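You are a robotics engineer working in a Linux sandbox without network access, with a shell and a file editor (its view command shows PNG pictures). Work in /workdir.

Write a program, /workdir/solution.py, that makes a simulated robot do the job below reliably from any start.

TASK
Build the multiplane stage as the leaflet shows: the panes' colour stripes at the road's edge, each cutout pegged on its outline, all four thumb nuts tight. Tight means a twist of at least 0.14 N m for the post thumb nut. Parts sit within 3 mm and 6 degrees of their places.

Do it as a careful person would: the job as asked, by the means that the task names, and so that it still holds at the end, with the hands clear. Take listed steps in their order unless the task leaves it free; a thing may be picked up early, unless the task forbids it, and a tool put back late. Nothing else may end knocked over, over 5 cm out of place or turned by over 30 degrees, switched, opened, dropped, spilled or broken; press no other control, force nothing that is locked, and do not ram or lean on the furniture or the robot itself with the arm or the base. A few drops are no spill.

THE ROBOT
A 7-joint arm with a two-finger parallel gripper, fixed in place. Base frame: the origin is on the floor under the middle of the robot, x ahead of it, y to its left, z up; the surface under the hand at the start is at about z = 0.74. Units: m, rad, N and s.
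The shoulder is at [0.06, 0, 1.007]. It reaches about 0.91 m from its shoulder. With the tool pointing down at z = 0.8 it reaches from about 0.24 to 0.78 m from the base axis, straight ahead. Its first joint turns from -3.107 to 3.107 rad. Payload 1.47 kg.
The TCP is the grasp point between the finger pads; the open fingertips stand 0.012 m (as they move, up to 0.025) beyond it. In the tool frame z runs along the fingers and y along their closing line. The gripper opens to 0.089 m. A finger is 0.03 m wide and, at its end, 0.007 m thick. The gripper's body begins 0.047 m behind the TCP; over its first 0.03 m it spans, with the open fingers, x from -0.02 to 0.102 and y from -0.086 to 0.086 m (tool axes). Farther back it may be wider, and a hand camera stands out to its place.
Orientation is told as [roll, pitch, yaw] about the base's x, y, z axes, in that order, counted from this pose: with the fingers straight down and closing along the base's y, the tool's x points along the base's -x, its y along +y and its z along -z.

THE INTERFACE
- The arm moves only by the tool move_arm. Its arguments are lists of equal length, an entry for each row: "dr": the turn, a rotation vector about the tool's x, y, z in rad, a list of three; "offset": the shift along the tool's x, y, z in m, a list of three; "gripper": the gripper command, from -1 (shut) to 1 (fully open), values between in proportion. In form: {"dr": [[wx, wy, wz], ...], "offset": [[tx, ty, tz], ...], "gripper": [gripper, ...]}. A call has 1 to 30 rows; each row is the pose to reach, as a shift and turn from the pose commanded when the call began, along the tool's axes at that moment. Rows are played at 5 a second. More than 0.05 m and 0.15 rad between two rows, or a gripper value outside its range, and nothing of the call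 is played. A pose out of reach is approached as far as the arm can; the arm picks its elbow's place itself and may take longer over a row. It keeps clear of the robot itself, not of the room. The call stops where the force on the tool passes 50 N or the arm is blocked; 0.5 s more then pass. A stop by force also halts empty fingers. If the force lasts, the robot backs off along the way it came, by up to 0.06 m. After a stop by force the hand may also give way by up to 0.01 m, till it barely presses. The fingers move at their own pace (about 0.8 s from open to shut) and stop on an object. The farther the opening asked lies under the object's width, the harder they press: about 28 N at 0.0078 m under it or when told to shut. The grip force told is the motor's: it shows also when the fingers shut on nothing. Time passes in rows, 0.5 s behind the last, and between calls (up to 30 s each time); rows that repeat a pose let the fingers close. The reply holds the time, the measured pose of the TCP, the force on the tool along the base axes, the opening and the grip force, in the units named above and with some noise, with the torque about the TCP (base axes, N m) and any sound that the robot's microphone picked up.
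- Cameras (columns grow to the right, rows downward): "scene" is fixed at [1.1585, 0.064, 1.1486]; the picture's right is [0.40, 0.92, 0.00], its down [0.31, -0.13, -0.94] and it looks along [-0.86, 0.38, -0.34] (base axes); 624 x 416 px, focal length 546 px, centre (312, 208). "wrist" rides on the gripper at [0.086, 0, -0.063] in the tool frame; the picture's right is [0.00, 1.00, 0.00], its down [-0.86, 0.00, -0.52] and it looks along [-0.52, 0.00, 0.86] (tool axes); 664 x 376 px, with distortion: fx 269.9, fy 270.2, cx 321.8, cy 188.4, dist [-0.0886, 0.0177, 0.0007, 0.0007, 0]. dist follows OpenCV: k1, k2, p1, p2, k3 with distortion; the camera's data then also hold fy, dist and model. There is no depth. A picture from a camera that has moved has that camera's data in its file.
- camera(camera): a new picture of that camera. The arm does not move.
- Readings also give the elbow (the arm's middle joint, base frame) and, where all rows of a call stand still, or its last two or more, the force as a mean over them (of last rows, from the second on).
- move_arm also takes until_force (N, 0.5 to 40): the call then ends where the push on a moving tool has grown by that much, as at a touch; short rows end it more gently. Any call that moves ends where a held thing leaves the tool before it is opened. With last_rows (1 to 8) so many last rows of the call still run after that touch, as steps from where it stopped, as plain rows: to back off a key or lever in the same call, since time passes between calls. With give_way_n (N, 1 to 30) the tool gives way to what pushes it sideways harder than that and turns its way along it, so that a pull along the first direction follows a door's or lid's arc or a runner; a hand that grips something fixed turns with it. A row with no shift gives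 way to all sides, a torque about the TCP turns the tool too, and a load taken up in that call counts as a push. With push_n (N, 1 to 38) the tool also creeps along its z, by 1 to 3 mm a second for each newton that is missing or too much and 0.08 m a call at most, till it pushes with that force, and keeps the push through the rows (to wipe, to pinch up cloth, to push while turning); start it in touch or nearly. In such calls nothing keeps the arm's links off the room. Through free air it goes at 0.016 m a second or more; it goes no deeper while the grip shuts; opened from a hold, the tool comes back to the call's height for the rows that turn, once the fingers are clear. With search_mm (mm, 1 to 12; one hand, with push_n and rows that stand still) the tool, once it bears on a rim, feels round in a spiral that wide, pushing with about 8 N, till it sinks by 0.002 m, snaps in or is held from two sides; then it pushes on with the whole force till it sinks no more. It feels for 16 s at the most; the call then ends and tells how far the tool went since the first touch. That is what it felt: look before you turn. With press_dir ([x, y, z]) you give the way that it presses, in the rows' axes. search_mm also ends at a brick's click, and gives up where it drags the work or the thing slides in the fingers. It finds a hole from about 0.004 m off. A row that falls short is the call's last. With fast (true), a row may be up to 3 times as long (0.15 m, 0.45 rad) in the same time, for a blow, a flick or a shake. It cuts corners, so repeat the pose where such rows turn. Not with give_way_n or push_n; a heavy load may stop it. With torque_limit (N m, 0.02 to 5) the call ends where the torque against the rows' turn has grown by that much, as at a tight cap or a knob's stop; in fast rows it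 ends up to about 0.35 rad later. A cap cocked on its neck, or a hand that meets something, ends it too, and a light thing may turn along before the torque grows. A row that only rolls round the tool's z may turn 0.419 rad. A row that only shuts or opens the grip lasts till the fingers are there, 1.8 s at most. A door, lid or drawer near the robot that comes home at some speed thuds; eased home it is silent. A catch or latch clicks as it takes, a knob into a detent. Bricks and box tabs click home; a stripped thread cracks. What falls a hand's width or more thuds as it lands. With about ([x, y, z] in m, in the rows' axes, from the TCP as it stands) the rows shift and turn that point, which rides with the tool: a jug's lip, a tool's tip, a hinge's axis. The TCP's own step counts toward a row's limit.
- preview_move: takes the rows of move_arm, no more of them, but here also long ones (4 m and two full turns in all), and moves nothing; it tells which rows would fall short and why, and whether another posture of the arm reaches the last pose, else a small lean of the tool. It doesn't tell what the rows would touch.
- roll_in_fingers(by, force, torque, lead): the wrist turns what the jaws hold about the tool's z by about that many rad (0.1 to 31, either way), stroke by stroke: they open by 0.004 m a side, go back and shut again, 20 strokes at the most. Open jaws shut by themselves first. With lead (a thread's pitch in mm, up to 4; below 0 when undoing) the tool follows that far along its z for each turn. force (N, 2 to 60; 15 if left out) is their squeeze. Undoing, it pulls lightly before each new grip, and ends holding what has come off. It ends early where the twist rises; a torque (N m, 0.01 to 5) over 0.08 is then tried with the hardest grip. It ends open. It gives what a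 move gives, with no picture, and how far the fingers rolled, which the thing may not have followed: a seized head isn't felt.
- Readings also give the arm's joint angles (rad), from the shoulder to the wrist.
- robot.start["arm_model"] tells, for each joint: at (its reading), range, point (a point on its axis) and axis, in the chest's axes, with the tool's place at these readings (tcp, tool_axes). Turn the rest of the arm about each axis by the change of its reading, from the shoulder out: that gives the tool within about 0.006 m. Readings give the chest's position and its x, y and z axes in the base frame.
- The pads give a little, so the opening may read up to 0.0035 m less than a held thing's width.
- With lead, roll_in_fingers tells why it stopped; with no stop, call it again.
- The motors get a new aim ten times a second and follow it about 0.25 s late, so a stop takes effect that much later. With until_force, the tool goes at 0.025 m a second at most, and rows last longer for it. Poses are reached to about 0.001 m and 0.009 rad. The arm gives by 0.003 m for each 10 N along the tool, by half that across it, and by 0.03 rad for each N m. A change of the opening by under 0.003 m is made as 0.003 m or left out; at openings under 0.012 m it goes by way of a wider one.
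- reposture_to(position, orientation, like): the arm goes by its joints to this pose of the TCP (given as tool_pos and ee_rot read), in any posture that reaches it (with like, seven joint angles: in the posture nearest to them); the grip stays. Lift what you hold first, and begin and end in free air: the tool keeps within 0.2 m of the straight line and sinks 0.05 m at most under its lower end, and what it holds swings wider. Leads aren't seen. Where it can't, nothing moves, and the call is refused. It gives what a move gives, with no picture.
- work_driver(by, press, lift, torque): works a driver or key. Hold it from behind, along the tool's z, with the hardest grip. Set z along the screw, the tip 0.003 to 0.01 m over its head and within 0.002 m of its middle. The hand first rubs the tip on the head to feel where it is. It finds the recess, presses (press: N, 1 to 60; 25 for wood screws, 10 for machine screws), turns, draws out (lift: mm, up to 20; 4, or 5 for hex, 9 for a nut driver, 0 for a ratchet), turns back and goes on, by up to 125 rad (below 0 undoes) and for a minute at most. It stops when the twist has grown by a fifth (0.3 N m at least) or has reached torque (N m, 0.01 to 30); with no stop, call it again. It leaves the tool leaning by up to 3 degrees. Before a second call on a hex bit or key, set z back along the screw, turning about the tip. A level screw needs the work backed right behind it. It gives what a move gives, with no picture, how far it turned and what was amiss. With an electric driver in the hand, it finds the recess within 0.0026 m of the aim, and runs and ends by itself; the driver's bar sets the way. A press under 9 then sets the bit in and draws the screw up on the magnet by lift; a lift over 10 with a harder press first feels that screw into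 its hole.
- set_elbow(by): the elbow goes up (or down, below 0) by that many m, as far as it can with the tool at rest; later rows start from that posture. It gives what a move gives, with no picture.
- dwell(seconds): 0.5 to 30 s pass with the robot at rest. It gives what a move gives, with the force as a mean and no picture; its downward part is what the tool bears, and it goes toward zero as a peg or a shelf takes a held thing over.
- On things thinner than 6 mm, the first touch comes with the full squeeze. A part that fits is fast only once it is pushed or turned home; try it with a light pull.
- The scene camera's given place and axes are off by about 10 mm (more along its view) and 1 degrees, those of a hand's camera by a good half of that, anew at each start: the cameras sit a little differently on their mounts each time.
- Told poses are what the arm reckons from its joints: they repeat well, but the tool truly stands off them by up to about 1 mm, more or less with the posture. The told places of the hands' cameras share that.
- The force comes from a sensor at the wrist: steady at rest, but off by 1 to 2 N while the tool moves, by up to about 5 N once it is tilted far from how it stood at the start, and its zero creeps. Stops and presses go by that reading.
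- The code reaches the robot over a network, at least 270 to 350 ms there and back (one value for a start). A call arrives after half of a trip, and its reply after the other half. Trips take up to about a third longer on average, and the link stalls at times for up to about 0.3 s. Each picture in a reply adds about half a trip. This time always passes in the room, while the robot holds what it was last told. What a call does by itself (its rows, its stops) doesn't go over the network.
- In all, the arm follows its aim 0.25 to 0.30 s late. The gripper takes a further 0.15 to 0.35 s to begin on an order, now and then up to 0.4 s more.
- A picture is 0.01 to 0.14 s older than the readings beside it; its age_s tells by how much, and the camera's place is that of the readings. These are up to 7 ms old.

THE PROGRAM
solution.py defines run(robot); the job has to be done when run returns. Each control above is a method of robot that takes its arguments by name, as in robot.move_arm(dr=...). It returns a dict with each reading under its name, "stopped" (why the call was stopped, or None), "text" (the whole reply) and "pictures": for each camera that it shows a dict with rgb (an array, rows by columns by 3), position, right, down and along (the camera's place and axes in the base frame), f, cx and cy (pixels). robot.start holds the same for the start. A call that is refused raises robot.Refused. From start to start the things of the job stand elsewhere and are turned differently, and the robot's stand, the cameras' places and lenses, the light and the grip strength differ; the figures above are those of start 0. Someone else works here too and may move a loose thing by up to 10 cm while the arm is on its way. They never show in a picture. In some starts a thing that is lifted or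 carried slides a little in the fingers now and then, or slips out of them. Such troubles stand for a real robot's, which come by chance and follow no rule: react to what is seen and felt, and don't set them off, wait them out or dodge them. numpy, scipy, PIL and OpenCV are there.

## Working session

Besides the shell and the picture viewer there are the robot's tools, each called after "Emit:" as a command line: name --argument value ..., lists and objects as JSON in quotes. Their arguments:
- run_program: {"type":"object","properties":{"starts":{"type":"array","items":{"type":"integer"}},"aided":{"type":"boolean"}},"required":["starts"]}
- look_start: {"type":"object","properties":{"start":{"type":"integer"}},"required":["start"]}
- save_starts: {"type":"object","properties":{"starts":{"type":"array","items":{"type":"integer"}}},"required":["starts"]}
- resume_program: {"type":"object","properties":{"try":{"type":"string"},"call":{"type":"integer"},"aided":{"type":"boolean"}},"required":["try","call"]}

Start 0 reads:
clock: 0.0
tool_pos: [0.0325, 0.4981, 1.0158]
ee_rot: [0.0, 0.0, 0.0]
ft_force: [0.0, 0.0, 0.0]
ft_torque: [0.0, 0.0, 0.0]
opening: 0.0888
grasp_force: 0.1
joint angles: [1.62, 0.072, 0.007, 1.817, 0.0, 1.253, -1.515]
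elbow: [0.056, 0.0729, 1.2959]
chest position: [-0.0, 0.0, 1.007]
chest axes: [[1.0, -0.0004, 0.0], [0.0004, 1.0, 0.0], [0.0, 0.0, 1.0]]
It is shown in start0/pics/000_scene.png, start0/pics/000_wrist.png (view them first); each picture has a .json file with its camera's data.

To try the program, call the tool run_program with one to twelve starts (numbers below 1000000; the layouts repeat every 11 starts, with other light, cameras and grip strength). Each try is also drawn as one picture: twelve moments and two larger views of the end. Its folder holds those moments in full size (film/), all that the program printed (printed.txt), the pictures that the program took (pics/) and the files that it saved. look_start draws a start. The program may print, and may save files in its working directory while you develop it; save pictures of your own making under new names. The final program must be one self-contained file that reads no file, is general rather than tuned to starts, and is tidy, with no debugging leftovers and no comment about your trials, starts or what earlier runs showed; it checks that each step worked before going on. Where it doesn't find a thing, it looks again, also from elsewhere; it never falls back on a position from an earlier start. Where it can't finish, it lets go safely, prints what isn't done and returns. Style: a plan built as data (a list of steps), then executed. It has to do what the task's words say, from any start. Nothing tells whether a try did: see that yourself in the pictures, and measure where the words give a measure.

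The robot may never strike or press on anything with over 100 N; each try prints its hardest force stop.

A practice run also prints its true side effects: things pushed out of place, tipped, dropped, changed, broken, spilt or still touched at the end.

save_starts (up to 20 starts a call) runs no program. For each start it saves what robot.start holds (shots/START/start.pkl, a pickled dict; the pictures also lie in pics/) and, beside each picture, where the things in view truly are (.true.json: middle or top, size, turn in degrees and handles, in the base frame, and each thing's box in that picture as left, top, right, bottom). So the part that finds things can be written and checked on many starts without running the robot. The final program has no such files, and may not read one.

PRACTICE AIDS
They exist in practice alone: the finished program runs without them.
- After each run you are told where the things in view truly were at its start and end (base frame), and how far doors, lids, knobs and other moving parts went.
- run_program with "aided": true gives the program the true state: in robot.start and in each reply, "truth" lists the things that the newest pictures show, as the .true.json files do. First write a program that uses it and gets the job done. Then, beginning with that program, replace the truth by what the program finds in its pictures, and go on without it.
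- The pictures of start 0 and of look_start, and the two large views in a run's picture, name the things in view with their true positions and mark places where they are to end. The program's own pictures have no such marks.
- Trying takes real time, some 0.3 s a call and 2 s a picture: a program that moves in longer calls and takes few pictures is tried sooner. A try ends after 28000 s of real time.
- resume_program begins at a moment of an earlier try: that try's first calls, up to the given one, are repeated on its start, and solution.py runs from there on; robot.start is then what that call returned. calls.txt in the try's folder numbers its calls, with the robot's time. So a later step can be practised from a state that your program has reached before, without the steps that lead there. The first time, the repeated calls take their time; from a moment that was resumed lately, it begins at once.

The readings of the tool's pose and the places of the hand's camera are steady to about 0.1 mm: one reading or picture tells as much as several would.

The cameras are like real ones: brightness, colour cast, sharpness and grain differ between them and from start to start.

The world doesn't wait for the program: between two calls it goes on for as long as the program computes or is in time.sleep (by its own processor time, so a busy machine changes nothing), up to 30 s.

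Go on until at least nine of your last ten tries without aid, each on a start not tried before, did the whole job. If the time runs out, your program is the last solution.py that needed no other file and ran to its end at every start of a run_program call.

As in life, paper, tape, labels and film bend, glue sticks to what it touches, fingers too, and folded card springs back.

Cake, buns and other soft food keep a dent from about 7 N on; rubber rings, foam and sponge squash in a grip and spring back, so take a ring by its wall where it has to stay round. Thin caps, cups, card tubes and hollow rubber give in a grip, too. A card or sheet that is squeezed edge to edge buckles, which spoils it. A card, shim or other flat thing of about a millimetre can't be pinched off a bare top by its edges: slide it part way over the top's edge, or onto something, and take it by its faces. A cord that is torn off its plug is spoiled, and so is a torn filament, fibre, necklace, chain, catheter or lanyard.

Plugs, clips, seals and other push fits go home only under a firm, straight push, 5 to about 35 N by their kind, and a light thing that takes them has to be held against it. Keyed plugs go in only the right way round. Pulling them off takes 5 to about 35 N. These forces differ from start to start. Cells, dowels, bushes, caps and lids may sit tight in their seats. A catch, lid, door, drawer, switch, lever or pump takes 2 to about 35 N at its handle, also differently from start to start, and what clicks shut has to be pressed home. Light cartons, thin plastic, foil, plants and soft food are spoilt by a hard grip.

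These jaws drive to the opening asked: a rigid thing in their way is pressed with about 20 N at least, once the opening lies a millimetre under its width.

```bash
cd /workdir; ls -laR . | head -50; cat start0/pics/*.json; nproc; free -g; python3 -c "import cv2, scipy, numpy; print(cv2.__version__, scipy.__version__, numpy.__version__)"; python3 --version
```

```text
.:
total 16
drwxr-xr-x  4 agent agent 4096 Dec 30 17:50 .
drwxr-xr-x 22 root  root  4096 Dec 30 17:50 ..
drwxr-xr-x  2 agent agent 4096 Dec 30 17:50 pics
drwxr-xr-x  3 agent agent 4096 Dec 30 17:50 start0

./pics:
total 8
drwxr-xr-x 2 agent agent 4096 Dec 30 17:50 .
drwxr-xr-x 4 agent agent 4096 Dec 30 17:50 ..

./start0:
total 12
drwxr-xr-x 3 agent agent 4096 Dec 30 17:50 .
drwxr-xr-x 4 agent agent 4096 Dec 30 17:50 ..
drwxr-xr-x 2 agent agent 4096 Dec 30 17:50 pics

./start0/pics:
total 716
drwxr-xr-x 2 agent agent   4096 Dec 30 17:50 .
drwxr-xr-x 3 agent agent   4096 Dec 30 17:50 ..
-rw-r--r-- 1 agent agent    194 Jan  1  1970 000_scene.json
-rw-r--r-- 1 agent agent 384814 Jan  1  1970 000_scene.png
-rw-r--r-- 1 agent agent    272 Jan  1  1970 000_wrist.json
-rw-r--r-- 1 agent agent 330571 Jan  1  1970 000_wrist.png
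{"position": [1.1585, 0.064, 1.1486], "right": [0.401, 0.9161, 0.0], "down": [0.3071, -0.1345, -0.9421], "along": [-0.863, 0.3778, -0.3353], "f": 545.6, "cx": 312.0, "cy": 208.0, "age_s": 0.111}{"position": [-0.0546, 0.4977, 1.0785], "right": [-0.0002, 1.0, 0.0014], "down": [0.8559, -0.0005, 0.517], "along": [0.517, 0.0013, -0.856], "f": 269.9, "cx": 321.8, "cy": 188.4, "fy": 270.2, "dist": [-0.0886, 0.0177, 0.0007, 0.0007, 0], "model": "radial", "age_s": 0.121}2
               total        used        free      shared  buff/cache   available
Mem:               3           0           3           0           0           3
Swap:              0           0           0
4.12.0 1.16.1 2.3.5
Python 3.13.15
```

View /workdir/start0/pics/000_scene.png

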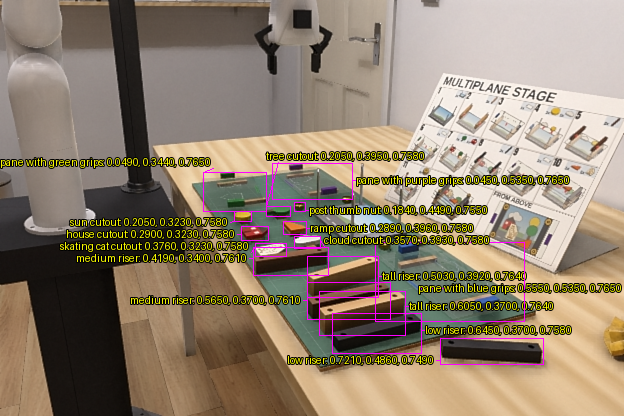

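View /workdir/start0/pics/000_wrist.png

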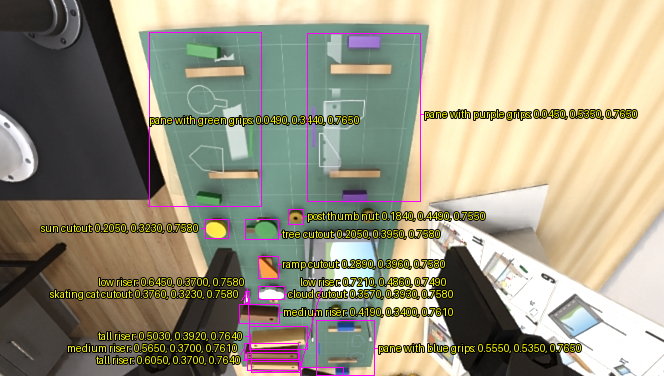

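Emit:
save_starts --starts '[0,1,2,3,4,5,6,7,8,9,10]'

```text
shots/0: start.pkl, pics/000_scene.true.json, pics/000_wrist.true.json
shots/1: start.pkl, pics/000_scene.true.json, pics/000_wrist.true.json
shots/2: start.pkl, pics/000_scene.true.json, pics/000_wrist.true.json
shots/3: start.pkl, pics/000_scene.true.json, pics/000_wrist.true.json
shots/4: start.pkl, pics/000_scene.true.json, pics/000_wrist.true.json
shots/5: start.pkl, pics/000_scene.true.json, pics/000_wrist.true.json
shots/6: start.pkl, pics/000_scene.true.json, pics/000_wrist.true.json
shots/7: start.pkl, pics/000_scene.true.json, pics/000_wrist.true.json
shots/8: start.pkl, pics/000_scene.true.json, pics/000_wrist.true.json
shots/9: start.pkl, pics/000_scene.true.json, pics/000_wrist.true.json
shots/10: start.pkl, pics/000_scene.true.json, pics/000_wrist.true.json
```

```bash
cd /workdir; ls -R shots | head -40; cat shots/0/pics/*.true.json
```

```text
shots:
0
1
10
2
3
4
5
6
7
8
9

shots/0:
pics
start.pkl

shots/0/pics:
000_scene.json
000_scene.png
000_scene.true.json
000_wrist.json
000_wrist.png
000_wrist.true.json

shots/1:
pics
start.pkl

shots/1/pics:
000_scene.json
000_scene.png
000_scene.true.json
000_wrist.json
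000_wrist.png
000_wrist.true.json

shots/10:
pics
start.pkl
{"time_s": 0.0, "things": [{"name": "tall riser", "centre": [0.503, 0.392, 0.764], "size": [0.018, 0.118, 0.03], "yaw": 9.0, "tilt": 0, "foot_top_z": [0.749, 0.779], "box": [307, 256, 378, 297]}, {"name": "tall riser", "centre": [0.605, 0.37, 0.764], "size": [0.018, 0.118, 0.03], "yaw": 0.0, "tilt": 0, "foot_top_z": [0.749, 0.779], "box": [319, 291, 405, 335]}, {"name": "pane with blue grips", "centre": [0.555, 0.535, 0.765], "size": [0.208, 0.12, 0.016], "yaw": 0.0, "tilt": 0, "foot_top_z": [0.757, 0.773], "box": [375, 242, 522, 321]}, {"name": "cloud cutout", "centre": [0.357, 0.393, 0.758], "size": [0.048, 0.027, 0.014], "yaw": 93.0, "tilt": 0, "foot_top_z": [0.751, 0.765], "box": [294, 236, 320, 248]}, {"name": "sun cutout", "centre": [0.205, 0.323, 0.758], "size": [0.032, 0.032, 0.014], "yaw": 0.0, "tilt": 0, "foot_top_z": [0.751, 0.765], "box": [234, 211, 251, 221]}, {"name": "medium riser", "centre": [0.419, 0.34, 0.761], "size": [0.018, 0.118, 0.024], "yaw": 175.0, "tilt": 0, "foot_top_z": [0.749, 0.773], "box": [253, 247, 328, 275]}, {"name": "medium riser", "centre": [0.565, 0.37, 0.761], "size": [0.018, 0.118, 0.024], "yaw": 0.0, "tilt": 0, "foot_top_z": [0.749, 0.773], "box": [307, 282, 390, 319]}, {"name": "pane with green grips", "centre": [0.049, 0.344, 0.765], "size": [0.208, 0.12, 0.016], "yaw": 170.0, "tilt": 0, "foot_top_z": [0.757, 0.773], "box": [203, 172, 266, 211]}, {"name": "house cutout", "centre": [0.29, 0.323, 0.758], "size": [0.036, 0.046, 0.014], "yaw": 0.0, "tilt": 0, "foot_top_z": [0.751, 0.765], "box": [241, 226, 268, 240]}, {"name": "tree cutout", "centre": [0.205, 0.395, 0.758], "size": [0.034, 0.048, 0.014], "yaw": 0.0, "tilt": 0, "foot_top_z": [0.751, 0.765], "box": [266, 206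, 290, 216]}, {"name": "low riser", "centre": [0.721, 0.486, 0.749], "size": [0.018, 0.118, 0.018], "yaw": -28.0, "tilt": 0, "foot_top_z": [0.74, 0.758], "box": [440, 338, 543, 364]}, {"name": "low riser", "centre": [0.645, 0.37, 0.758], "size": [0.018, 0.118, 0.018], "yaw": 0.0, "tilt": 0, "foot_top_z": [0.749, 0.767], "box": [332, 313, 421, 353]}, {"name": "pane with purple grips", "centre": [0.045, 0.535, 0.765], "size": [0.208, 0.12, 0.016], "yaw": 0.0, "tilt": 0, "foot_top_z": [0.757, 0.773], "box": [272, 163, 352, 199]}, {"name": "skating cat cutout", "centre": [0.376, 0.323, 0.758], "size": [0.035, 0.048, 0.014], "yaw": 0.0, "tilt": 0, "foot_top_z": [0.751, 0.765], "box": [255, 243, 286, 256]}, {"name": "ramp cutout", "centre": [0.289, 0.396, 0.758], "size": [0.046, 0.028, 0.014], "yaw": 0.0, "tilt": 0, "foot_top_z": [0.751, 0.765], "box": [283, 221, 306, 234]}, {"name": "post thumb nut", "centre": [0.184, 0.449, 0.755], "size": [0.021, 0.021, 0.013], "yaw": -58.0, "tilt": 0, "foot_top_z": [0.749, 0.762], "box": [294, 202, 305, 211]}]}{"time_s": 0.0, "things": [{"name": "tall riser", "centre": [0.503, 0.392, 0.764], "size": [0.018, 0.118, 0.03], "yaw": 9.0, "tilt": 0, "foot_top_z": [0.749, 0.779], "box": [249, 326, 307, 349]}, {"name": "tall riser", "centre": [0.605, 0.37, 0.764], "size": [0.018, 0.118, 0.03], "yaw": 0.0, "tilt": 0, "foot_top_z": [0.749, 0.779], "box": [247, 352, 299, 370]}, {"name": "pane with blue grips", "centre": [0.555, 0.535, 0.765], "size": [0.208, 0.12, 0.016], "yaw": 0.0, "tilt": 0, "foot_top_z": [0.757, 0.773], "box": [316, 320, 374, 375]}, {"name": "cloud cutout", "centre": [0.357, 0.393, 0.758], "size": [0.048, 0.027, 0.014], "yaw": 93.0, "tilt": 0, "foot_top_z": [0.751, 0.765], "box": [258, 286, 284, 299]}, {"name": "sun cutout", "centre":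 [0.205, 0.323, 0.758], "size": [0.032, 0.032, 0.014], "yaw": 0.0, "tilt": 0, "foot_top_z": [0.751, 0.765], "box": [205, 219, 228, 238]}, {"name": "medium riser", "centre": [0.419, 0.34, 0.761], "size": [0.018, 0.118, 0.024], "yaw": 175.0, "tilt": 0, "foot_top_z": [0.749, 0.773], "box": [239, 304, 279, 323]}, {"name": "medium riser", "centre": [0.565, 0.37, 0.761], "size": [0.018, 0.118, 0.024], "yaw": 0.0, "tilt": 0, "foot_top_z": [0.749, 0.773], "box": [244, 343, 298, 359]}, {"name": "pane with green grips", "centre": [0.049, 0.344, 0.765], "size": [0.208, 0.12, 0.016], "yaw": 170.0, "tilt": 0, "foot_top_z": [0.757, 0.773], "box": [149, 32, 261, 206]}, {"name": "house cutout", "centre": [0.29, 0.323, 0.758], "size": [0.036, 0.046, 0.014], "yaw": 0.0, "tilt": 0, "foot_top_z": [0.751, 0.765]}, {"name": "tree cutout", "centre": [0.205, 0.395, 0.758], "size": [0.034, 0.048, 0.014], "yaw": 0.0, "tilt": 0, "foot_top_z": [0.751, 0.765], "box": [245, 219, 278, 239]}, {"name": "low riser", "centre": [0.721, 0.486, 0.749], "size": [0.018, 0.118, 0.018], "yaw": -28.0, "tilt": 0, "foot_top_z": [0.74, 0.758], "box": [300, 367, 343, 386]}, {"name": "low riser", "centre": [0.645, 0.37, 0.758], "size": [0.018, 0.118, 0.018], "yaw": 0.0, "tilt": 0, "foot_top_z": [0.749, 0.767], "box": [251, 361, 300, 372]}, {"name": "pane with purple grips", "centre": [0.045, 0.535, 0.765], "size": [0.208, 0.12, 0.016], "yaw": 0.0, "tilt": 0, "foot_top_z": [0.757, 0.773], "box": [307, 33, 420, 201]}, {"name": "skating cat cutout", "centre": [0.376, 0.323, 0.758], "size": [0.035, 0.048, 0.014], "yaw": 0.0, "tilt": 0, "foot_top_z": [0.751, 0.765], "box": [245, 291, 249, 303]}, {"name": "ramp cutout", "centre": [0.289, 0.396, 0.758], "size": [0.046, 0.028, 0.014], "yaw": 0.0, "tilt": 0, "foot_top_z": [0.751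, 0.765], "box": [258, 256, 278, 278]}, {"name": "post thumb nut", "centre": [0.184, 0.449, 0.755], "size": [0.021, 0.021, 0.013], "yaw": -58.0, "tilt": 0, "foot_top_z": [0.749, 0.762], "box": [288, 209, 303, 224]}]}
```

```bash
cd /workdir; mkdir -p dev tmp; cat > dev/up.py <<'E'
import sys,cv2
# up.py in out scale [x0 y0 x1 y1]
a=cv2.imread(sys.argv[1]); s=float(sys.argv[3])
if len(sys.argv)>4:
    x0,y0,x1,y1=map(int,sys.argv[4:8]); a=a[y0:y1,x0:x1]
cv2.imwrite(sys.argv[2],cv2.resize(a,None,fx=s,fy=s,interpolation=cv2.INTER_CUBIC))
E
python3 dev/up.py shots/0/pics/000_scene.png tmp/a.png 2.5; python3 dev/up.py shots/0/pics/000_wrist.png tmp/b.png 2.5
python3 - <<'E'
import pickle
s=pickle.load(open('shots/0/start.pkl','rb'))
for k,v in s.items():
    if k=='pictures':
        for c,p in v.items(): print(c,{kk:(vv if kk!='rgb' else vv.shape) for kk,vv in p.items()})
    else: print(k,v)
E
```

```text
stopped None
text clock: 0.0
tool_pos: [0.0325, 0.4981, 1.0158]
ee_rot: [0.0, 0.0, 0.0]
ft_force: [0.0, 0.0, 0.0]
ft_torque: [0.0, 0.0, 0.0]
opening: 0.0888
grasp_force: 0.1
joint angles: [1.62, 0.072, 0.007, 1.817, 0.0, 1.253, -1.515]
elbow: [0.056, 0.0729, 1.2959]
chest position: [-0.0, 0.0, 1.007]
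chest axes: [[1.0, -0.0004, 0.0], [0.0004, 1.0, 0.0], [0.0, 0.0, 1.0]]
clock 0.0
tool_pos [0.0325, 0.4981, 1.0158]
ee_rot [0.0, 0.0, 0.0]
ft_force [0.0, 0.0, 0.0]
ft_torque [0.0, 0.0, 0.0]
opening 0.0888
grasp_force 0.1
joint angles [1.62, 0.072, 0.007, 1.817, 0.0, 1.253, -1.515]
elbow [0.056, 0.0729, 1.2959]
chest position [-0.0, 0.0, 1.007]
chest axes [[1.0, -0.0004, 0.0], [0.0004, 1.0, 0.0], [0.0, 0.0, 1.0]]
scene {'position': array([1.1585, 0.064 , 1.1486]), 'right': array([0.401 , 0.9161, 0.    ]), 'down': array([ 0.3071, -0.1345, -0.9421]), 'along': array([-0.863 ,  0.3778, -0.3353]), 'f': 545.6, 'cx': 312.0, 'cy': 208.0, 'age_s': 0.111, 'rgb': (416, 624, 3)}
wrist {'position': array([-0.0546,  0.4977,  1.0785]), 'right': array([-2.0e-04,  1.0e+00,  1.4e-03]), 'down': array([ 8.559e-01, -5.000e-04,  5.170e-01]), 'along': array([ 0.517 ,  0.0013, -0.856 ]), 'f': 269.9, 'cx': 321.8, 'cy': 188.4, 'fy': 270.2, 'dist': array([-0.0886,  0.0177,  0.0007,  0.0007,  0.    ]), 'model': 'radial', 'age_s': 0.121, 'rgb': (376, 664, 3)}
arm_model {'at': [1.61932, 0.07121, 0.00716, 1.81636, -0.0007, 1.25384, -1.51512], 'range': [[-3.05433, 3.05433], [-2.02458, 2.05949], [-3.05433, 3.05433], [-0.05236, 3.15905], [-3.05433, 3.05433], [-1.65806, 3.10669], [-3.05433, 3.05433]], 'point': [[0.06, 0.0, 0.0], [0.06, 0.0, 0.0], [0.059, 0.0208, 0.2923], [0.0561, 0.0731, 0.2885], [0.0366, 0.4221, 0.2555], [0.0366, 0.4221, 0.2555], [0.0324, 0.4981, 0.1585]], 'axis': [[0.0, 0.0, 1.0], [-0.9988, -0.0485, 0.0], [-0.0034, 0.071, 0.9975], [-0.9985, -0.0557, 0.0005], [-0.0531, 0.9488, -0.3114], [-0.9984, -0.0559, -0.0002], [0.0001, 0.0003, -1.0]], 'slides': [False, False, False, False, False, False, False], 'tcp': [0.0324, 0.4981, 0.0088], 'tool_axes': [[-1.0, -0.0003, -0.0001], [-0.0003, 1.0, 0.0003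], [0.0001, 0.0003, -1.0]]}
```

View /workdir/tmp/a.png

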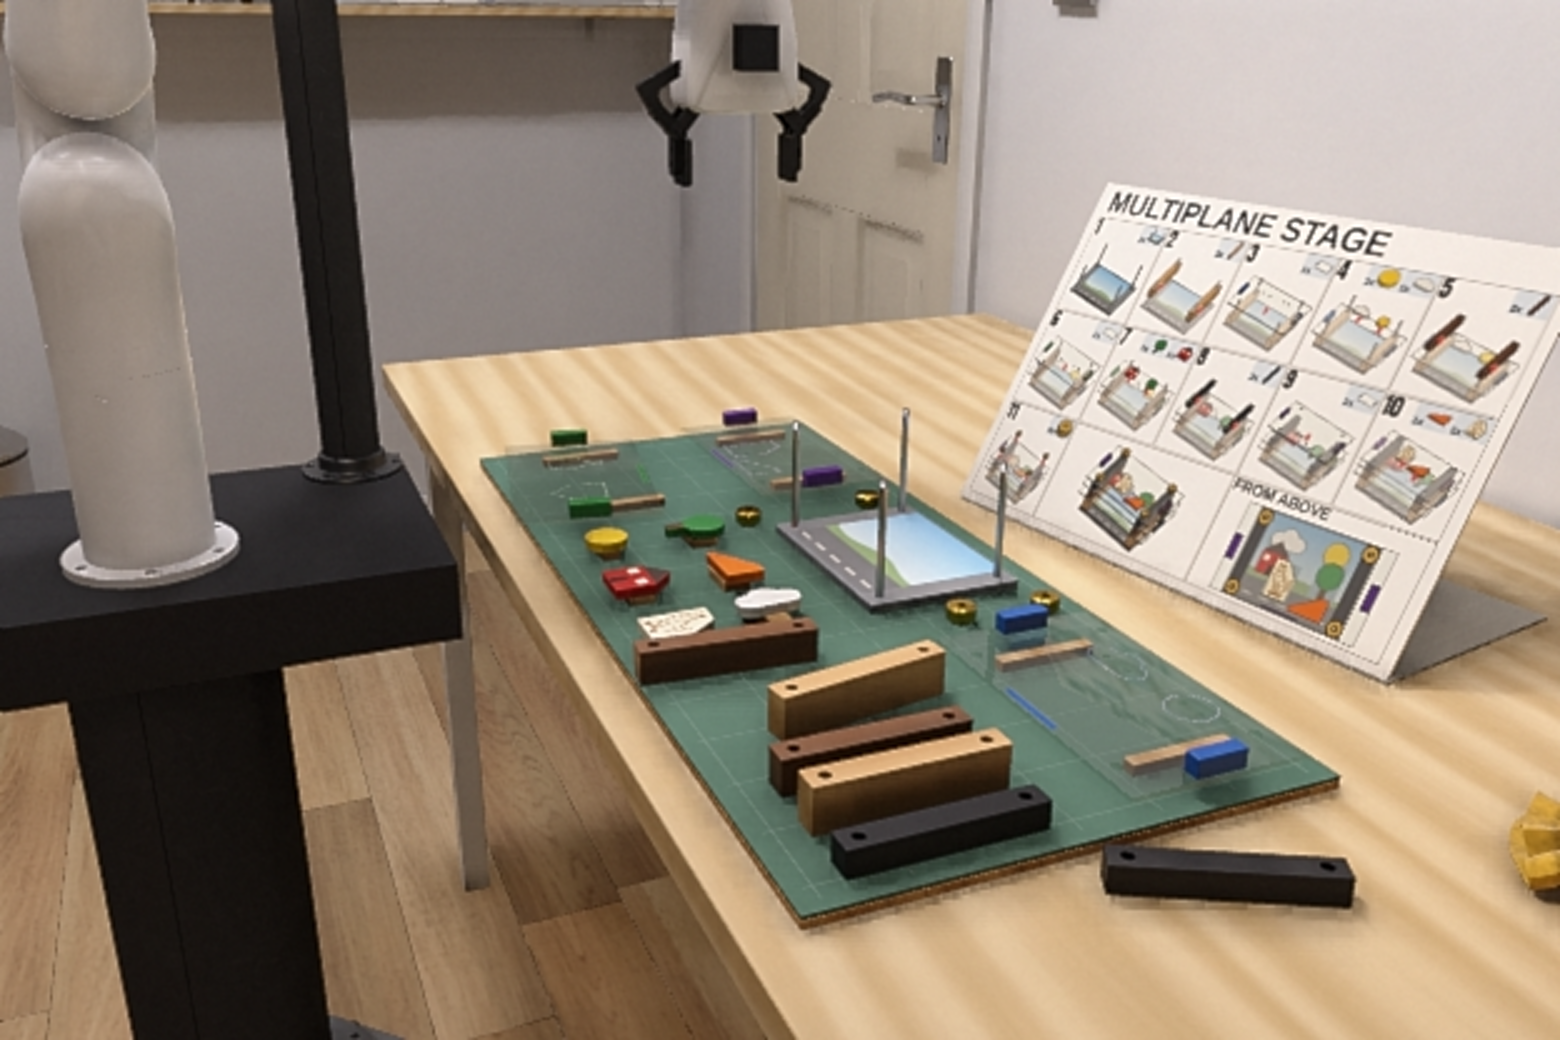

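View /workdir/tmp/b.png

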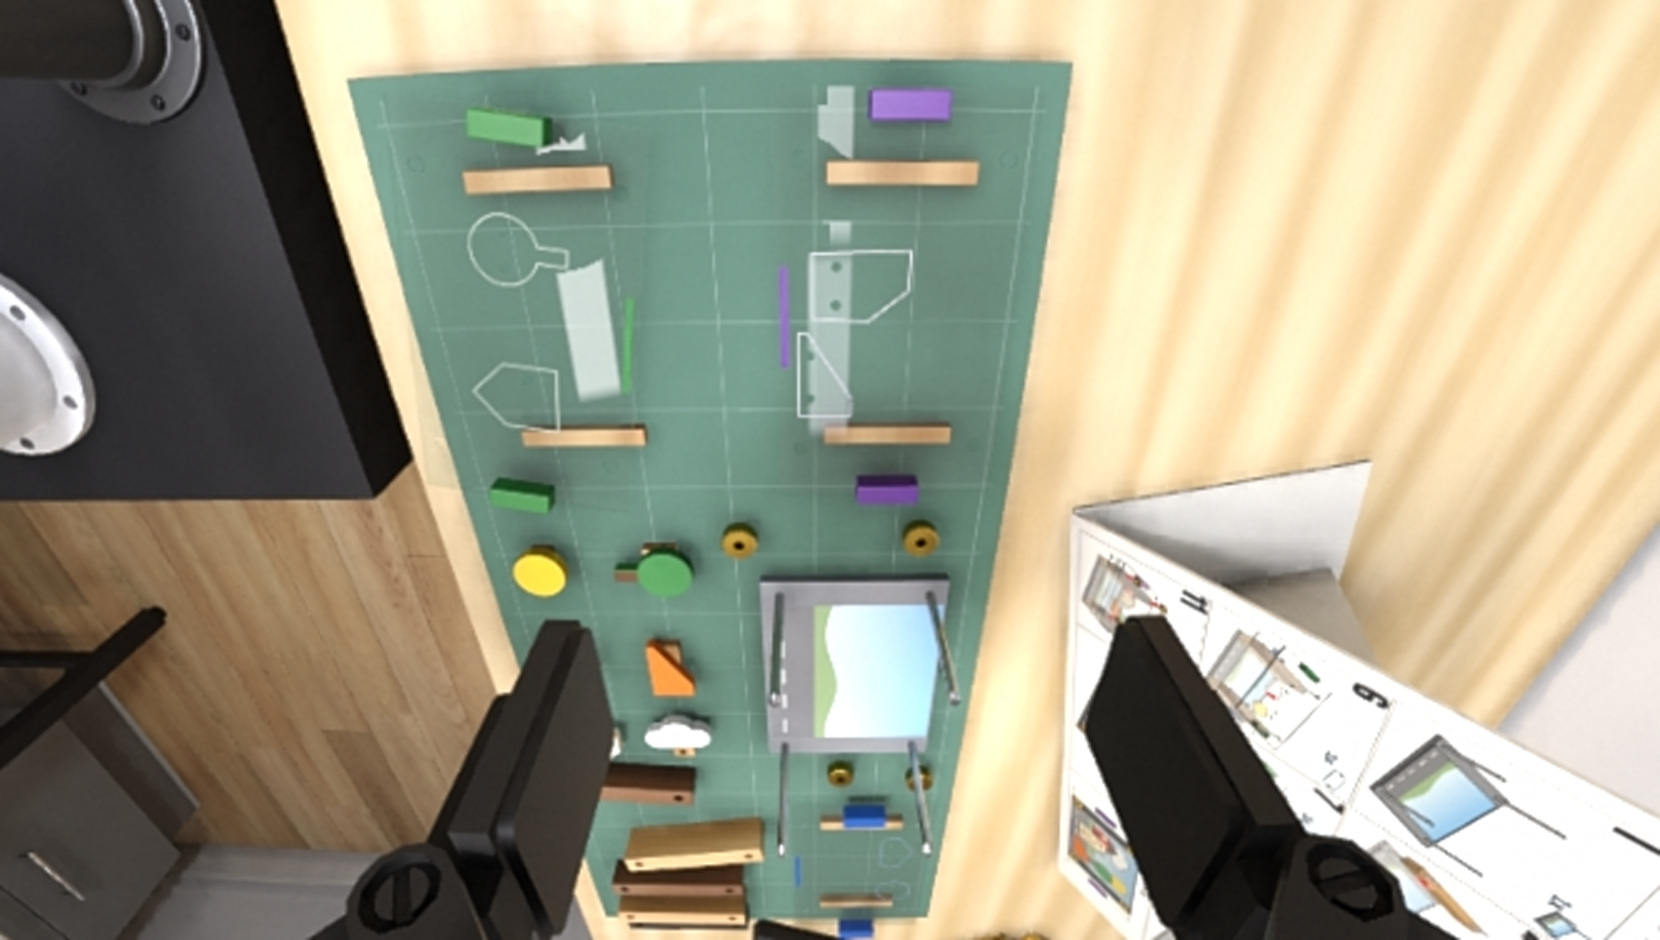

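```bash
cd /workdir; python3 - <<'E'
import cv2,numpy as np,json,pickle
for cam in ['scene','wrist']:
    ims=[cv2.imread(f'shots/{i}/pics/000_{cam}.png') for i in range(11)]
    ims.append(ims[0]*0)
    for k,(a,b) in enumerate([(0,6),(6,12)]):
        g=ims[a:b]
        m=np.vstack([np.hstack(g[i:i+3]) for i in (0,3)])
        cv2.imwrite(f'tmp/{cam}{k}.png',m)
for i in range(11):
    s=pickle.load(open(f'shots/{i}/start.pkl','rb'))
    print('---',i,s['tool_pos'],s['ee_rot'],s['chest position'],s['joint angles'],s['pictures']['scene']['position'], s['pictures']['wrist']['f'],s['pictures']['wrist']['dist'])
    T={}
    for cam in ['scene','wrist']:
        for t in json.load(open(f'shots/{i}/pics/000_{cam}.true.json'))['things']:
            T[(t['name'],tuple(t['centre']))]=t
    for k in sorted(T):
        t=T[k]; print('   ',t['name'],t['centre'],t['size'],t['yaw'],t['tilt'],t['foot_top_z'])
E
```

```text
--- 0 [0.0325, 0.4981, 1.0158] [0.0, 0.0, 0.0] [-0.0, 0.0, 1.007] [1.62, 0.072, 0.007, 1.817, 0.0, 1.253, -1.515] [1.1585 0.064  1.1486] 269.9 [-0.0886  0.0177  0.0007  0.0007  0.    ]
    cloud cutout [0.357, 0.393, 0.758] [0.048, 0.027, 0.014] 93.0 0 [0.751, 0.765]
    house cutout [0.29, 0.323, 0.758] [0.036, 0.046, 0.014] 0.0 0 [0.751, 0.765]
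    low riser [0.645, 0.37, 0.758] [0.018, 0.118, 0.018] 0.0 0 [0.749, 0.767]
    low riser [0.721, 0.486, 0.749] [0.018, 0.118, 0.018] -28.0 0 [0.74, 0.758]
    medium riser [0.419, 0.34, 0.761] [0.018, 0.118, 0.024] 175.0 0 [0.749, 0.773]
    medium riser [0.565, 0.37, 0.761] [0.018, 0.118, 0.024] 0.0 0 [0.749, 0.773]
    pane with blue grips [0.555, 0.535, 0.765] [0.208, 0.12, 0.016] 0.0 0 [0.757, 0.773]
    pane with green grips [0.049, 0.344, 0.765] [0.208, 0.12, 0.016] 170.0 0 [0.757, 0.773]
    pane with purple grips [0.045, 0.535, 0.765] [0.208, 0.12, 0.016] 0.0 0 [0.757, 0.773]
    post thumb nut [0.184, 0.449, 0.755] [0.021, 0.021, 0.013] -58.0 0 [0.749, 0.762]
    ramp cutout [0.289, 0.396, 0.758] [0.046, 0.028, 0.014] 0.0 0 [0.751, 0.765]
    skating cat cutout [0.376, 0.323, 0.758] [0.035, 0.048, 0.014] 0.0 0 [0.751, 0.765]
    sun cutout [0.205, 0.323, 0.758] [0.032, 0.032, 0.014] 0.0 0 [0.751, 0.765]
    tall riser [0.503, 0.392, 0.764] [0.018, 0.118, 0.03] 9.0 0 [0.749, 0.779]
    tall riser [0.605, 0.37, 0.764] [0.018, 0.118, 0.03] 0.0 0 [0.749, 0.779]
    tree cutout [0.205, 0.395, 0.758] [0.034, 0.048, 0.014] 0.0 0 [0.751, 0.765]
--- 1 [0.4803, 0.0149, 1.059] [0.0, 0.0, 0.0] [-0.0001, -0.0, 1.007] [1.51, -0.658, -1.1, 1.953, -0.576, 1.534, -2.608] [ 0.8105 -0.6571  1.1062] 269.9 [-0.0886  0.0177  0.0007  0.0007  0.    ]
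    cloud cutout [0.581, 0.192, 0.758] [0.048, 0.027, 0.014] -45.0 0 [0.751, 0.765]
    house cutout [0.465, 0.214, 0.758] [0.036, 0.046, 0.014] 140.0 21 [0.743, 0.773]
    low riser [0.633, 0.043, 0.758] [0.018, 0.118, 0.018] -29.0 0 [0.749, 0.767]
    low riser [0.753, -0.018, 0.758] [0.018, 0.118, 0.018] -45.0 0 [0.749, 0.767]
    medium riser [0.612, 0.124, 0.761] [0.018, 0.118, 0.024] -45.0 0 [0.749, 0.773]
    medium riser [0.901, 0.011, 0.752] [0.018, 0.118, 0.024] -40.0 0 [0.74, 0.764]
    pane with blue grips [0.806, 0.163, 0.765] [0.208, 0.12, 0.016] -45.0 0 [0.757, 0.773]
    pane with green grips [0.292, 0.449, 0.765] [0.208, 0.12, 0.016] -35.0 4 [0.749, 0.78]
    pane with purple grips [0.445, 0.523, 0.765] [0.208, 0.12, 0.016] -45.0 0 [0.757, 0.773]
    post thumb nut [0.439, 0.395, 0.755] [0.021, 0.021, 0.013] 22.0 0 [0.749, 0.762]
    ramp cutout [0.52, 0.252, 0.758] [0.046, 0.028, 0.014] -45.0 0 [0.751, 0.765]
    skating cat cutout [0.529, 0.14, 0.758] [0.035, 0.048, 0.014] -45.0 0 [0.751, 0.765]
    sun cutout [0.388, 0.247, 0.756] [0.032, 0.032, 0.014] -34.0 22 [0.743, 0.768]
    tall riser [0.704, 0.038, 0.764] [0.018, 0.118, 0.03] -46.0 0 [0.749, 0.779]
    tall riser [0.78, -0.111, 0.755] [0.018, 0.118, 0.03] 173.0 0 [0.74, 0.77]
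    tree cutout [0.44, 0.307, 0.757] [0.034, 0.048, 0.014] 158.0 9 [0.746, 0.768]
--- 2 [0.4008, 0.3527, 1.0418] [0.0, 0.002, 0.0] [-0.0, -0.0001, 1.0071] [0.799, 0.038, 0.003, 1.782, 0.0, 1.323, -2.339] [1.3702 0.2858 1.1215] 269.9 [-0.0886  0.0177  0.0007  0.0007  0.    ]
    cloud cutout [0.525, 0.396, 0.758] [0.048, 0.027, 0.014] 0.0 0 [0.751, 0.765]
    house cutout [0.442, 0.282, 0.754] [0.036, 0.046, 0.014] -29.0 27 [0.735, 0.773]
    low riser [0.675, 0.37, 0.758] [0.018, 0.118, 0.018] 0.0 0 [0.749, 0.767]
    low riser [0.862, 0.346, 0.754] [0.018, 0.118, 0.018] -98.0 5 [0.74, 0.769]
    medium riser [0.595, 0.37, 0.761] [0.018, 0.118, 0.024] 0.0 0 [0.749, 0.773]
    medium riser [0.715, 0.37, 0.761] [0.018, 0.118, 0.024] 0.0 0 [0.749, 0.773]
    pane with blue grips [0.744, 0.545, 0.765] [0.208, 0.12, 0.016] 173.0 0 [0.757, 0.773]
    pane with green grips [0.195, 0.365, 0.765] [0.208, 0.12, 0.016] 0.0 0 [0.757, 0.773]
    pane with purple grips [0.121, 0.582, 0.763] [0.208, 0.12, 0.016] 76.0 8 [0.74, 0.787]
    post thumb nut [0.296, 0.481, 0.755] [0.021, 0.021, 0.013] -111.0 0 [0.749, 0.762]
    ramp cutout [0.439, 0.396, 0.758] [0.046, 0.028, 0.014] 0.0 0 [0.751, 0.765]
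    skating cat cutout [0.526, 0.323, 0.758] [0.035, 0.048, 0.014] 0.0 0 [0.751, 0.765]
    sun cutout [0.306, 0.27, 0.751] [0.032, 0.032, 0.014] 101.0 38 [0.732, 0.769]
    tall riser [0.635, 0.37, 0.764] [0.018, 0.118, 0.03] 0.0 0 [0.749, 0.779]
    tall riser [0.755, 0.37, 0.764] [0.018, 0.118, 0.03] 0.0 0 [0.749, 0.779]
    tree cutout [0.355, 0.395, 0.758] [0.034, 0.048, 0.014] 0.0 0 [0.751, 0.765]
--- 3 [-0.0135, 0.3566, 1.0437] [0.0, 0.0, 0.0] [0.0, -0.0002, 1.007] [1.77, -0.391, 0.003, 2.206, 0.002, 1.326, -1.368] [ 1.1529 -0.0198  1.1978] 269.9 [-0.0886  0.0177  0.0007  0.0007  0.    ]
    cloud cutout [0.437, 0.47, 0.756] [0.048, 0.027, 0.014] 139.0 0 [0.749, 0.763]
    house cutout [0.308, 0.366, 0.756] [0.036, 0.046, 0.014] 19.0 16 [0.741, 0.771]
    low riser [0.575, 0.42, 0.758] [0.018, 0.118, 0.018] 0.0 0 [0.749, 0.767]
    low riser [0.755, 0.439, 0.755] [0.018, 0.118, 0.018] -88.0 6 [0.74, 0.769]
    medium riser [0.495, 0.42, 0.761] [0.018, 0.118, 0.024] 0.0 0 [0.749, 0.773]
    medium riser [0.615, 0.42, 0.761] [0.018, 0.118, 0.024] 0.0 0 [0.749, 0.773]
    pane with blue grips [0.605, 0.585, 0.765] [0.208, 0.12, 0.016] 0.0 0 [0.757, 0.773]
    pane with green grips [0.095, 0.415, 0.765] [0.208, 0.12, 0.016] 0.0 0 [0.757, 0.773]
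    pane with purple grips [0.095, 0.585, 0.765] [0.208, 0.12, 0.016] 0.0 0 [0.757, 0.773]
    post thumb nut [0.233, 0.532, 0.755] [0.021, 0.021, 0.013] 0.0 0 [0.749, 0.762]
    ramp cutout [0.339, 0.446, 0.758] [0.046, 0.028, 0.014] 0.0 0 [0.751, 0.765]
    skating cat cutout [0.426, 0.373, 0.758] [0.035, 0.048, 0.014] 0.0 0 [0.751, 0.765]
    sun cutout [0.239, 0.325, 0.748] [0.032, 0.032, 0.014] 6.0 26 [0.734, 0.762]
    tall riser [0.535, 0.42, 0.764] [0.018, 0.118, 0.03] 0.0 0 [0.749, 0.779]
    tall riser [0.655, 0.42, 0.764] [0.018, 0.118, 0.03] 0.0 0 [0.749, 0.779]
    tree cutout [0.255, 0.445, 0.758] [0.034, 0.048, 0.014] 0.0 0 [0.751, 0.765]
--- 4 [0.416, 0.2034, 1.0304] [0.0, -0.002, 0.002] [0.0, -0.0002, 1.0069] [1.136, -0.276, -0.546, 2.101, -0.15, 1.281, -2.494] [0.0035 0.6627 1.2065] 269.9 [-0.0886  0.0177  0.0007  0.0007  0.    ]
    cloud cutout [0.569, -0.05, 0.755] [0.048, 0.027, 0.014] -28.0 21 [0.743, 0.766]
    house cutout [0.473, 0.01, 0.758] [0.036, 0.046, 0.014] -90.0 0 [0.751, 0.765]
    low riser [0.461, -0.35, 0.758] [0.018, 0.118, 0.018] 86.0 0 [0.749, 0.767]
    low riser [0.52, -0.225, 0.758] [0.018, 0.118, 0.018] -90.0 0 [0.749, 0.767]
    medium riser [0.459, -0.141, 0.761] [0.018, 0.118, 0.024] 72.0 0 [0.749, 0.773]
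    medium riser [0.52, -0.265, 0.761] [0.018, 0.118, 0.024] -90.0 0 [0.749, 0.773]
    pane with blue grips [0.685, -0.255, 0.765] [0.208, 0.12, 0.016] -90.0 0 [0.757, 0.773]
    pane with green grips [0.515, 0.255, 0.765] [0.208, 0.12, 0.016] -90.0 0 [0.757, 0.773]
    pane with purple grips [0.685, 0.255, 0.765] [0.208, 0.12, 0.016] -90.0 0 [0.757, 0.773]
    post thumb nut [0.632, 0.117, 0.755] [0.021, 0.021, 0.013] -90.0 0 [0.749, 0.762]
    ramp cutout [0.546, 0.011, 0.758] [0.046, 0.028, 0.014] -90.0 0 [0.751, 0.765]
    skating cat cutout [0.473, -0.075, 0.758] [0.035, 0.048, 0.014] -90.0 0 [0.751, 0.765]
    sun cutout [0.465, 0.066, 0.756] [0.032, 0.032, 0.014] -21.0 0 [0.749, 0.763]
    tall riser [0.488, -0.451, 0.755] [0.018, 0.118, 0.03] 119.0 0 [0.74, 0.77]
    tall riser [0.52, -0.305, 0.764] [0.018, 0.118, 0.03] -90.0 0 [0.749, 0.779]
    tree cutout [0.545, 0.095, 0.758] [0.034, 0.048, 0.014] -90.0 0 [0.751, 0.765]
--- 5 [0.2429, 0.3345, 1.0894] [0.0, 0.0, -0.002] [0.0, 0.0, 1.0071] [1.072, -0.326, 0.0, 2.019, 0.0, 1.449, -2.07] [1.5926 0.2821 1.3354] 269.9 [-0.0886  0.0177  0.0007  0.0007  0.    ]
    cloud cutout [0.434, 0.418, 0.757] [0.048, 0.027, 0.014] -102.0 4 [0.748, 0.766]
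    house cutout [0.34, 0.323, 0.758] [0.036, 0.046, 0.014] 0.0 0 [0.751, 0.765]
    low riser [0.575, 0.37, 0.758] [0.018, 0.118, 0.018] 0.0 0 [0.749, 0.767]
    low riser [0.803, 0.395, 0.749] [0.018, 0.118, 0.018] -151.0 0 [0.74, 0.758]
    medium riser [0.495, 0.37, 0.761] [0.018, 0.118, 0.024] 0.0 0 [0.749, 0.773]
    medium riser [0.62, 0.394, 0.761] [0.018, 0.118, 0.024] 3.0 0 [0.749, 0.773]
    pane with blue grips [0.605, 0.535, 0.765] [0.208, 0.12, 0.016] 0.0 0 [0.757, 0.773]
    pane with green grips [-0.002, 0.345, 0.762] [0.208, 0.12, 0.016] -166.0 7 [0.74, 0.784]
    pane with purple grips [0.095, 0.535, 0.765] [0.208, 0.12, 0.016] 0.0 0 [0.757, 0.773]
    post thumb nut [0.239, 0.493, 0.755] [0.021, 0.021, 0.013] 160.0 0 [0.749, 0.762]
    ramp cutout [0.339, 0.396, 0.758] [0.046, 0.028, 0.014] 0.0 0 [0.751, 0.765]
    skating cat cutout [0.426, 0.323, 0.758] [0.035, 0.048, 0.014] 0.0 0 [0.751, 0.765]
    sun cutout [0.252, 0.295, 0.756] [0.032, 0.032, 0.014] 170.0 0 [0.749, 0.763]
    tall riser [0.535, 0.37, 0.764] [0.018, 0.118, 0.03] 0.0 0 [0.749, 0.779]
    tall riser [0.655, 0.37, 0.764] [0.018, 0.118, 0.03] 0.0 0 [0.749, 0.779]
    tree cutout [0.226, 0.362, 0.755] [0.034, 0.048, 0.014] -167.0 11 [0.743, 0.766]
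--- 6 [0.4478, 0.1176, 1.0284] [0.0, 0.0, 0.0] [0.0001, -0.0001, 1.0072] [1.684, -0.684, -1.065, 2.084, -0.59, 1.456, -2.332] [-0.5648  0.2178  1.1706] 269.9 [-0.0886  0.0177  0.0007  0.0007  0.    ]
    cloud cutout [0.425, 0.396, 0.758] [0.048, 0.027, 0.014] 0.0 0 [0.751, 0.765]
    house cutout [0.322, 0.271, 0.75] [0.036, 0.046, 0.014] 99.0 29 [0.732, 0.768]
    low riser [0.575, 0.37, 0.758] [0.018, 0.118, 0.018] 0.0 0 [0.749, 0.767]
    low riser [0.733, 0.372, 0.756] [0.018, 0.118, 0.018] -138.0 9 [0.74, 0.772]
    medium riser [0.495, 0.37, 0.761] [0.018, 0.118, 0.024] 0.0 0 [0.749, 0.773]
    medium riser [0.615, 0.37, 0.761] [0.018, 0.118, 0.024] 0.0 0 [0.749, 0.773]
    pane with blue grips [0.703, 0.538, 0.762] [0.208, 0.12, 0.016] 179.0 8 [0.74, 0.784]
    pane with green grips [0.021, 0.394, 0.765] [0.208, 0.12, 0.016] 175.0 7 [0.744, 0.786]
    pane with purple grips [0.095, 0.535, 0.765] [0.208, 0.12, 0.016] 0.0 0 [0.757, 0.773]
    post thumb nut [0.221, 0.424, 0.755] [0.021, 0.021, 0.013] -14.0 0 [0.749, 0.762]
    ramp cutout [0.317, 0.381, 0.757] [0.046, 0.028, 0.014] -43.0 9 [0.748, 0.766]
    skating cat cutout [0.426, 0.323, 0.758] [0.035, 0.048, 0.014] 0.0 0 [0.751, 0.765]
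    sun cutout [0.19, 0.29, 0.756] [0.032, 0.032, 0.014] -30.0 0 [0.749, 0.763]
    tall riser [0.51, 0.507, 0.764] [0.018, 0.118, 0.03] -172.0 0 [0.749, 0.779]
    tall riser [0.655, 0.37, 0.764] [0.018, 0.118, 0.03] 0.0 0 [0.749, 0.779]
    tree cutout [0.21, 0.371, 0.755] [0.034, 0.048, 0.014] -91.0 11 [0.743, 0.766]
--- 7 [0.2094, 0.3832, 1.017] [0.0, 0.0, 0.0] [0.0001, -0.0001, 1.0071] [1.211, -0.222, -0.012, 2.131, -0.003, 1.232, -1.939] [ 0.9731 -0.1901  1.2102] 269.9 [-0.0886  0.0177  0.0007  0.0007  0.    ]
    cloud cutout [0.375, 0.446, 0.758] [0.048, 0.027, 0.014] 0.0 0 [0.751, 0.765]
    house cutout [0.276, 0.314, 0.747] [0.036, 0.046, 0.014] -136.0 17 [0.732, 0.761]
    low riser [0.525, 0.42, 0.758] [0.018, 0.118, 0.018] 0.0 0 [0.749, 0.767]
    low riser [0.645, 0.42, 0.758] [0.018, 0.118, 0.018] 0.0 0 [0.749, 0.767]
    medium riser [0.445, 0.42, 0.761] [0.018, 0.118, 0.024] 0.0 0 [0.749, 0.773]
    medium riser [0.565, 0.42, 0.761] [0.018, 0.118, 0.024] 0.0 0 [0.749, 0.773]
    pane with blue grips [0.555, 0.585, 0.765] [0.208, 0.12, 0.016] 0.0 0 [0.757, 0.773]
    pane with green grips [0.025, 0.415, 0.765] [0.208, 0.12, 0.016] -174.0 0 [0.757, 0.773]
    pane with purple grips [0.045, 0.585, 0.765] [0.208, 0.12, 0.016] 0.0 0 [0.757, 0.773]
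    post thumb nut [0.183, 0.532, 0.755] [0.021, 0.021, 0.013] 0.0 0 [0.749, 0.762]
    ramp cutout [0.289, 0.446, 0.758] [0.046, 0.028, 0.014] 0.0 0 [0.751, 0.765]
    skating cat cutout [0.376, 0.373, 0.758] [0.035, 0.048, 0.014] 0.0 0 [0.751, 0.765]
    sun cutout [0.18, 0.326, 0.751] [0.032, 0.032, 0.014] 21.0 41 [0.731, 0.771]
    tall riser [0.485, 0.42, 0.764] [0.018, 0.118, 0.03] 0.0 0 [0.749, 0.779]
    tall riser [0.751, 0.41, 0.755] [0.018, 0.118, 0.03] 19.0 0 [0.74, 0.77]
    tree cutout [0.182, 0.422, 0.755] [0.034, 0.048, 0.014] 120.0 11 [0.743, 0.766]
--- 8 [0.4568, -0.0748, 1.0838] [0.002, -0.002, -0.002] [-0.0001, 0.0, 1.0071] [-1.696, -0.764, 1.021, 1.923, 0.635, 1.662, 2.381] [-0.0947 -1.0786  1.2384] 269.9 [-0.0886  0.0177  0.0007  0.0007  0.    ]
    cloud cutout [0.347, -0.375, 0.758] [0.048, 0.027, 0.014] -90.0 0 [0.751, 0.765]
    house cutout [0.273, -0.29, 0.758] [0.036, 0.046, 0.014] -90.0 0 [0.751, 0.765]
    low riser [0.32, -0.645, 0.758] [0.018, 0.118, 0.018] -90.0 0 [0.749, 0.767]
    low riser [0.32, -0.525, 0.758] [0.018, 0.118, 0.018] -90.0 0 [0.749, 0.767]
    medium riser [0.286, -0.581, 0.761] [0.018, 0.118, 0.024] -70.0 0 [0.749, 0.773]
    medium riser [0.32, -0.445, 0.761] [0.018, 0.118, 0.024] -90.0 0 [0.749, 0.773]
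    pane with blue grips [0.485, -0.555, 0.765] [0.208, 0.12, 0.016] -90.0 0 [0.757, 0.773]
    pane with green grips [0.315, -0.045, 0.765] [0.208, 0.12, 0.016] -90.0 0 [0.757, 0.773]
    pane with purple grips [0.485, 0.036, 0.764] [0.208, 0.12, 0.016] 92.0 9 [0.74, 0.788]
    post thumb nut [0.432, -0.183, 0.755] [0.021, 0.021, 0.013] -90.0 0 [0.749, 0.762]
    ramp cutout [0.346, -0.289, 0.758] [0.046, 0.028, 0.014] -90.0 0 [0.751, 0.765]
    skating cat cutout [0.273, -0.375, 0.758] [0.035, 0.048, 0.014] -90.0 0 [0.751, 0.765]
    sun cutout [0.269, -0.23, 0.757] [0.032, 0.032, 0.014] -105.0 6 [0.748, 0.766]
    tall riser [0.32, -0.485, 0.764] [0.018, 0.118, 0.03] -90.0 0 [0.749, 0.779]
    tall riser [0.332, -0.755, 0.755] [0.018, 0.118, 0.03] 77.0 0 [0.74, 0.77]
    tree cutout [0.368, -0.22, 0.757] [0.034, 0.048, 0.014] -101.0 7 [0.747, 0.767]
--- 9 [0.2894, 0.2208, 0.9951] [0.0, 0.0, 0.0] [0.0001, -0.0002, 1.0071] [0.81, -0.543, -0.037, 2.459, -0.019, 1.225, -2.356] [ 1.1672 -0.0887  1.2114] 269.9 [-0.0886  0.0177  0.0007  0.0007  0.    ]
    cloud cutout [0.408, 0.466, 0.755] [0.048, 0.027, 0.014] -1.0 21 [0.743, 0.766]
    house cutout [0.338, 0.326, 0.752] [0.036, 0.046, 0.014] -53.0 27 [0.735, 0.768]
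    low riser [0.575, 0.42, 0.758] [0.018, 0.118, 0.018] 0.0 0 [0.749, 0.767]
    low riser [0.802, 0.361, 0.749] [0.018, 0.118, 0.018] 119.0 0 [0.74, 0.758]
    medium riser [0.479, 0.414, 0.761] [0.018, 0.118, 0.024] -176.0 0 [0.749, 0.773]
    medium riser [0.615, 0.42, 0.761] [0.018, 0.118, 0.024] 0.0 0 [0.749, 0.773]
    pane with blue grips [0.605, 0.585, 0.765] [0.208, 0.12, 0.016] 0.0 0 [0.757, 0.773]
    pane with green grips [0.095, 0.415, 0.765] [0.208, 0.12, 0.016] 0.0 0 [0.757, 0.773]
    pane with purple grips [0.095, 0.585, 0.765] [0.208, 0.12, 0.016] 0.0 0 [0.757, 0.773]
    post thumb nut [0.238, 0.501, 0.755] [0.021, 0.021, 0.013] -96.0 0 [0.749, 0.762]
    ramp cutout [0.339, 0.446, 0.758] [0.046, 0.028, 0.014] 0.0 0 [0.751, 0.765]
    skating cat cutout [0.426, 0.373, 0.758] [0.035, 0.048, 0.014] 0.0 0 [0.751, 0.765]
    sun cutout [0.248, 0.323, 0.747] [0.032, 0.032, 0.014] -13.0 24 [0.734, 0.761]
    tall riser [0.535, 0.42, 0.764] [0.018, 0.118, 0.03] 0.0 0 [0.749, 0.779]
    tall riser [0.735, 0.467, 0.762] [0.018, 0.118, 0.03] 70.0 7 [0.74, 0.784]
    tree cutout [0.255, 0.445, 0.758] [0.034, 0.048, 0.014] 0.0 0 [0.751, 0.765]
--- 10 [0.2485, 0.458, 1.0055] [-0.002, 0.002, -0.004] [0.0002, 0.0, 1.007] [1.169, 0.065, 0.012, 1.855, 0.0, 1.225, -1.957] [1.1943 0.1631 1.1657] 269.9 [-0.0886  0.0177  0.0007  0.0007  0.    ]
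    cloud cutout [0.425, 0.396, 0.758] [0.048, 0.027, 0.014] 0.0 0 [0.751, 0.765]
    house cutout [0.338, 0.294, 0.756] [0.036, 0.046, 0.014] -116.0 17 [0.741, 0.771]
    low riser [0.575, 0.37, 0.758] [0.018, 0.118, 0.018] 0.0 0 [0.749, 0.767]
    low riser [0.741, 0.399, 0.755] [0.018, 0.118, 0.018] -154.0 10 [0.74, 0.769]
    medium riser [0.495, 0.37, 0.761] [0.018, 0.118, 0.024] 0.0 0 [0.749, 0.773]
    medium riser [0.615, 0.37, 0.761] [0.018, 0.118, 0.024] 0.0 0 [0.749, 0.773]
    pane with blue grips [0.605, 0.535, 0.765] [0.208, 0.12, 0.016] 0.0 0 [0.757, 0.773]
    pane with green grips [0.095, 0.365, 0.765] [0.208, 0.12, 0.016] 0.0 0 [0.757, 0.773]
    pane with purple grips [0.057, 0.548, 0.763] [0.208, 0.12, 0.016] -84.0 6 [0.749, 0.777]
    post thumb nut [0.233, 0.482, 0.755] [0.021, 0.021, 0.013] 0.0 0 [0.749, 0.762]
    ramp cutout [0.339, 0.396, 0.758] [0.046, 0.028, 0.014] 0.0 0 [0.751, 0.765]
    skating cat cutout [0.426, 0.323, 0.758] [0.035, 0.048, 0.014] 0.0 0 [0.751, 0.765]
    sun cutout [0.255, 0.277, 0.751] [0.032, 0.032, 0.014] 62.0 38 [0.732, 0.769]
    tall riser [0.535, 0.37, 0.764] [0.018, 0.118, 0.03] 0.0 0 [0.749, 0.779]
    tall riser [0.655, 0.37, 0.764] [0.018, 0.118, 0.03] 0.0 0 [0.749, 0.779]
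    tree cutout [0.255, 0.395, 0.758] [0.034, 0.048, 0.014] 0.0 0 [0.751, 0.765]
```

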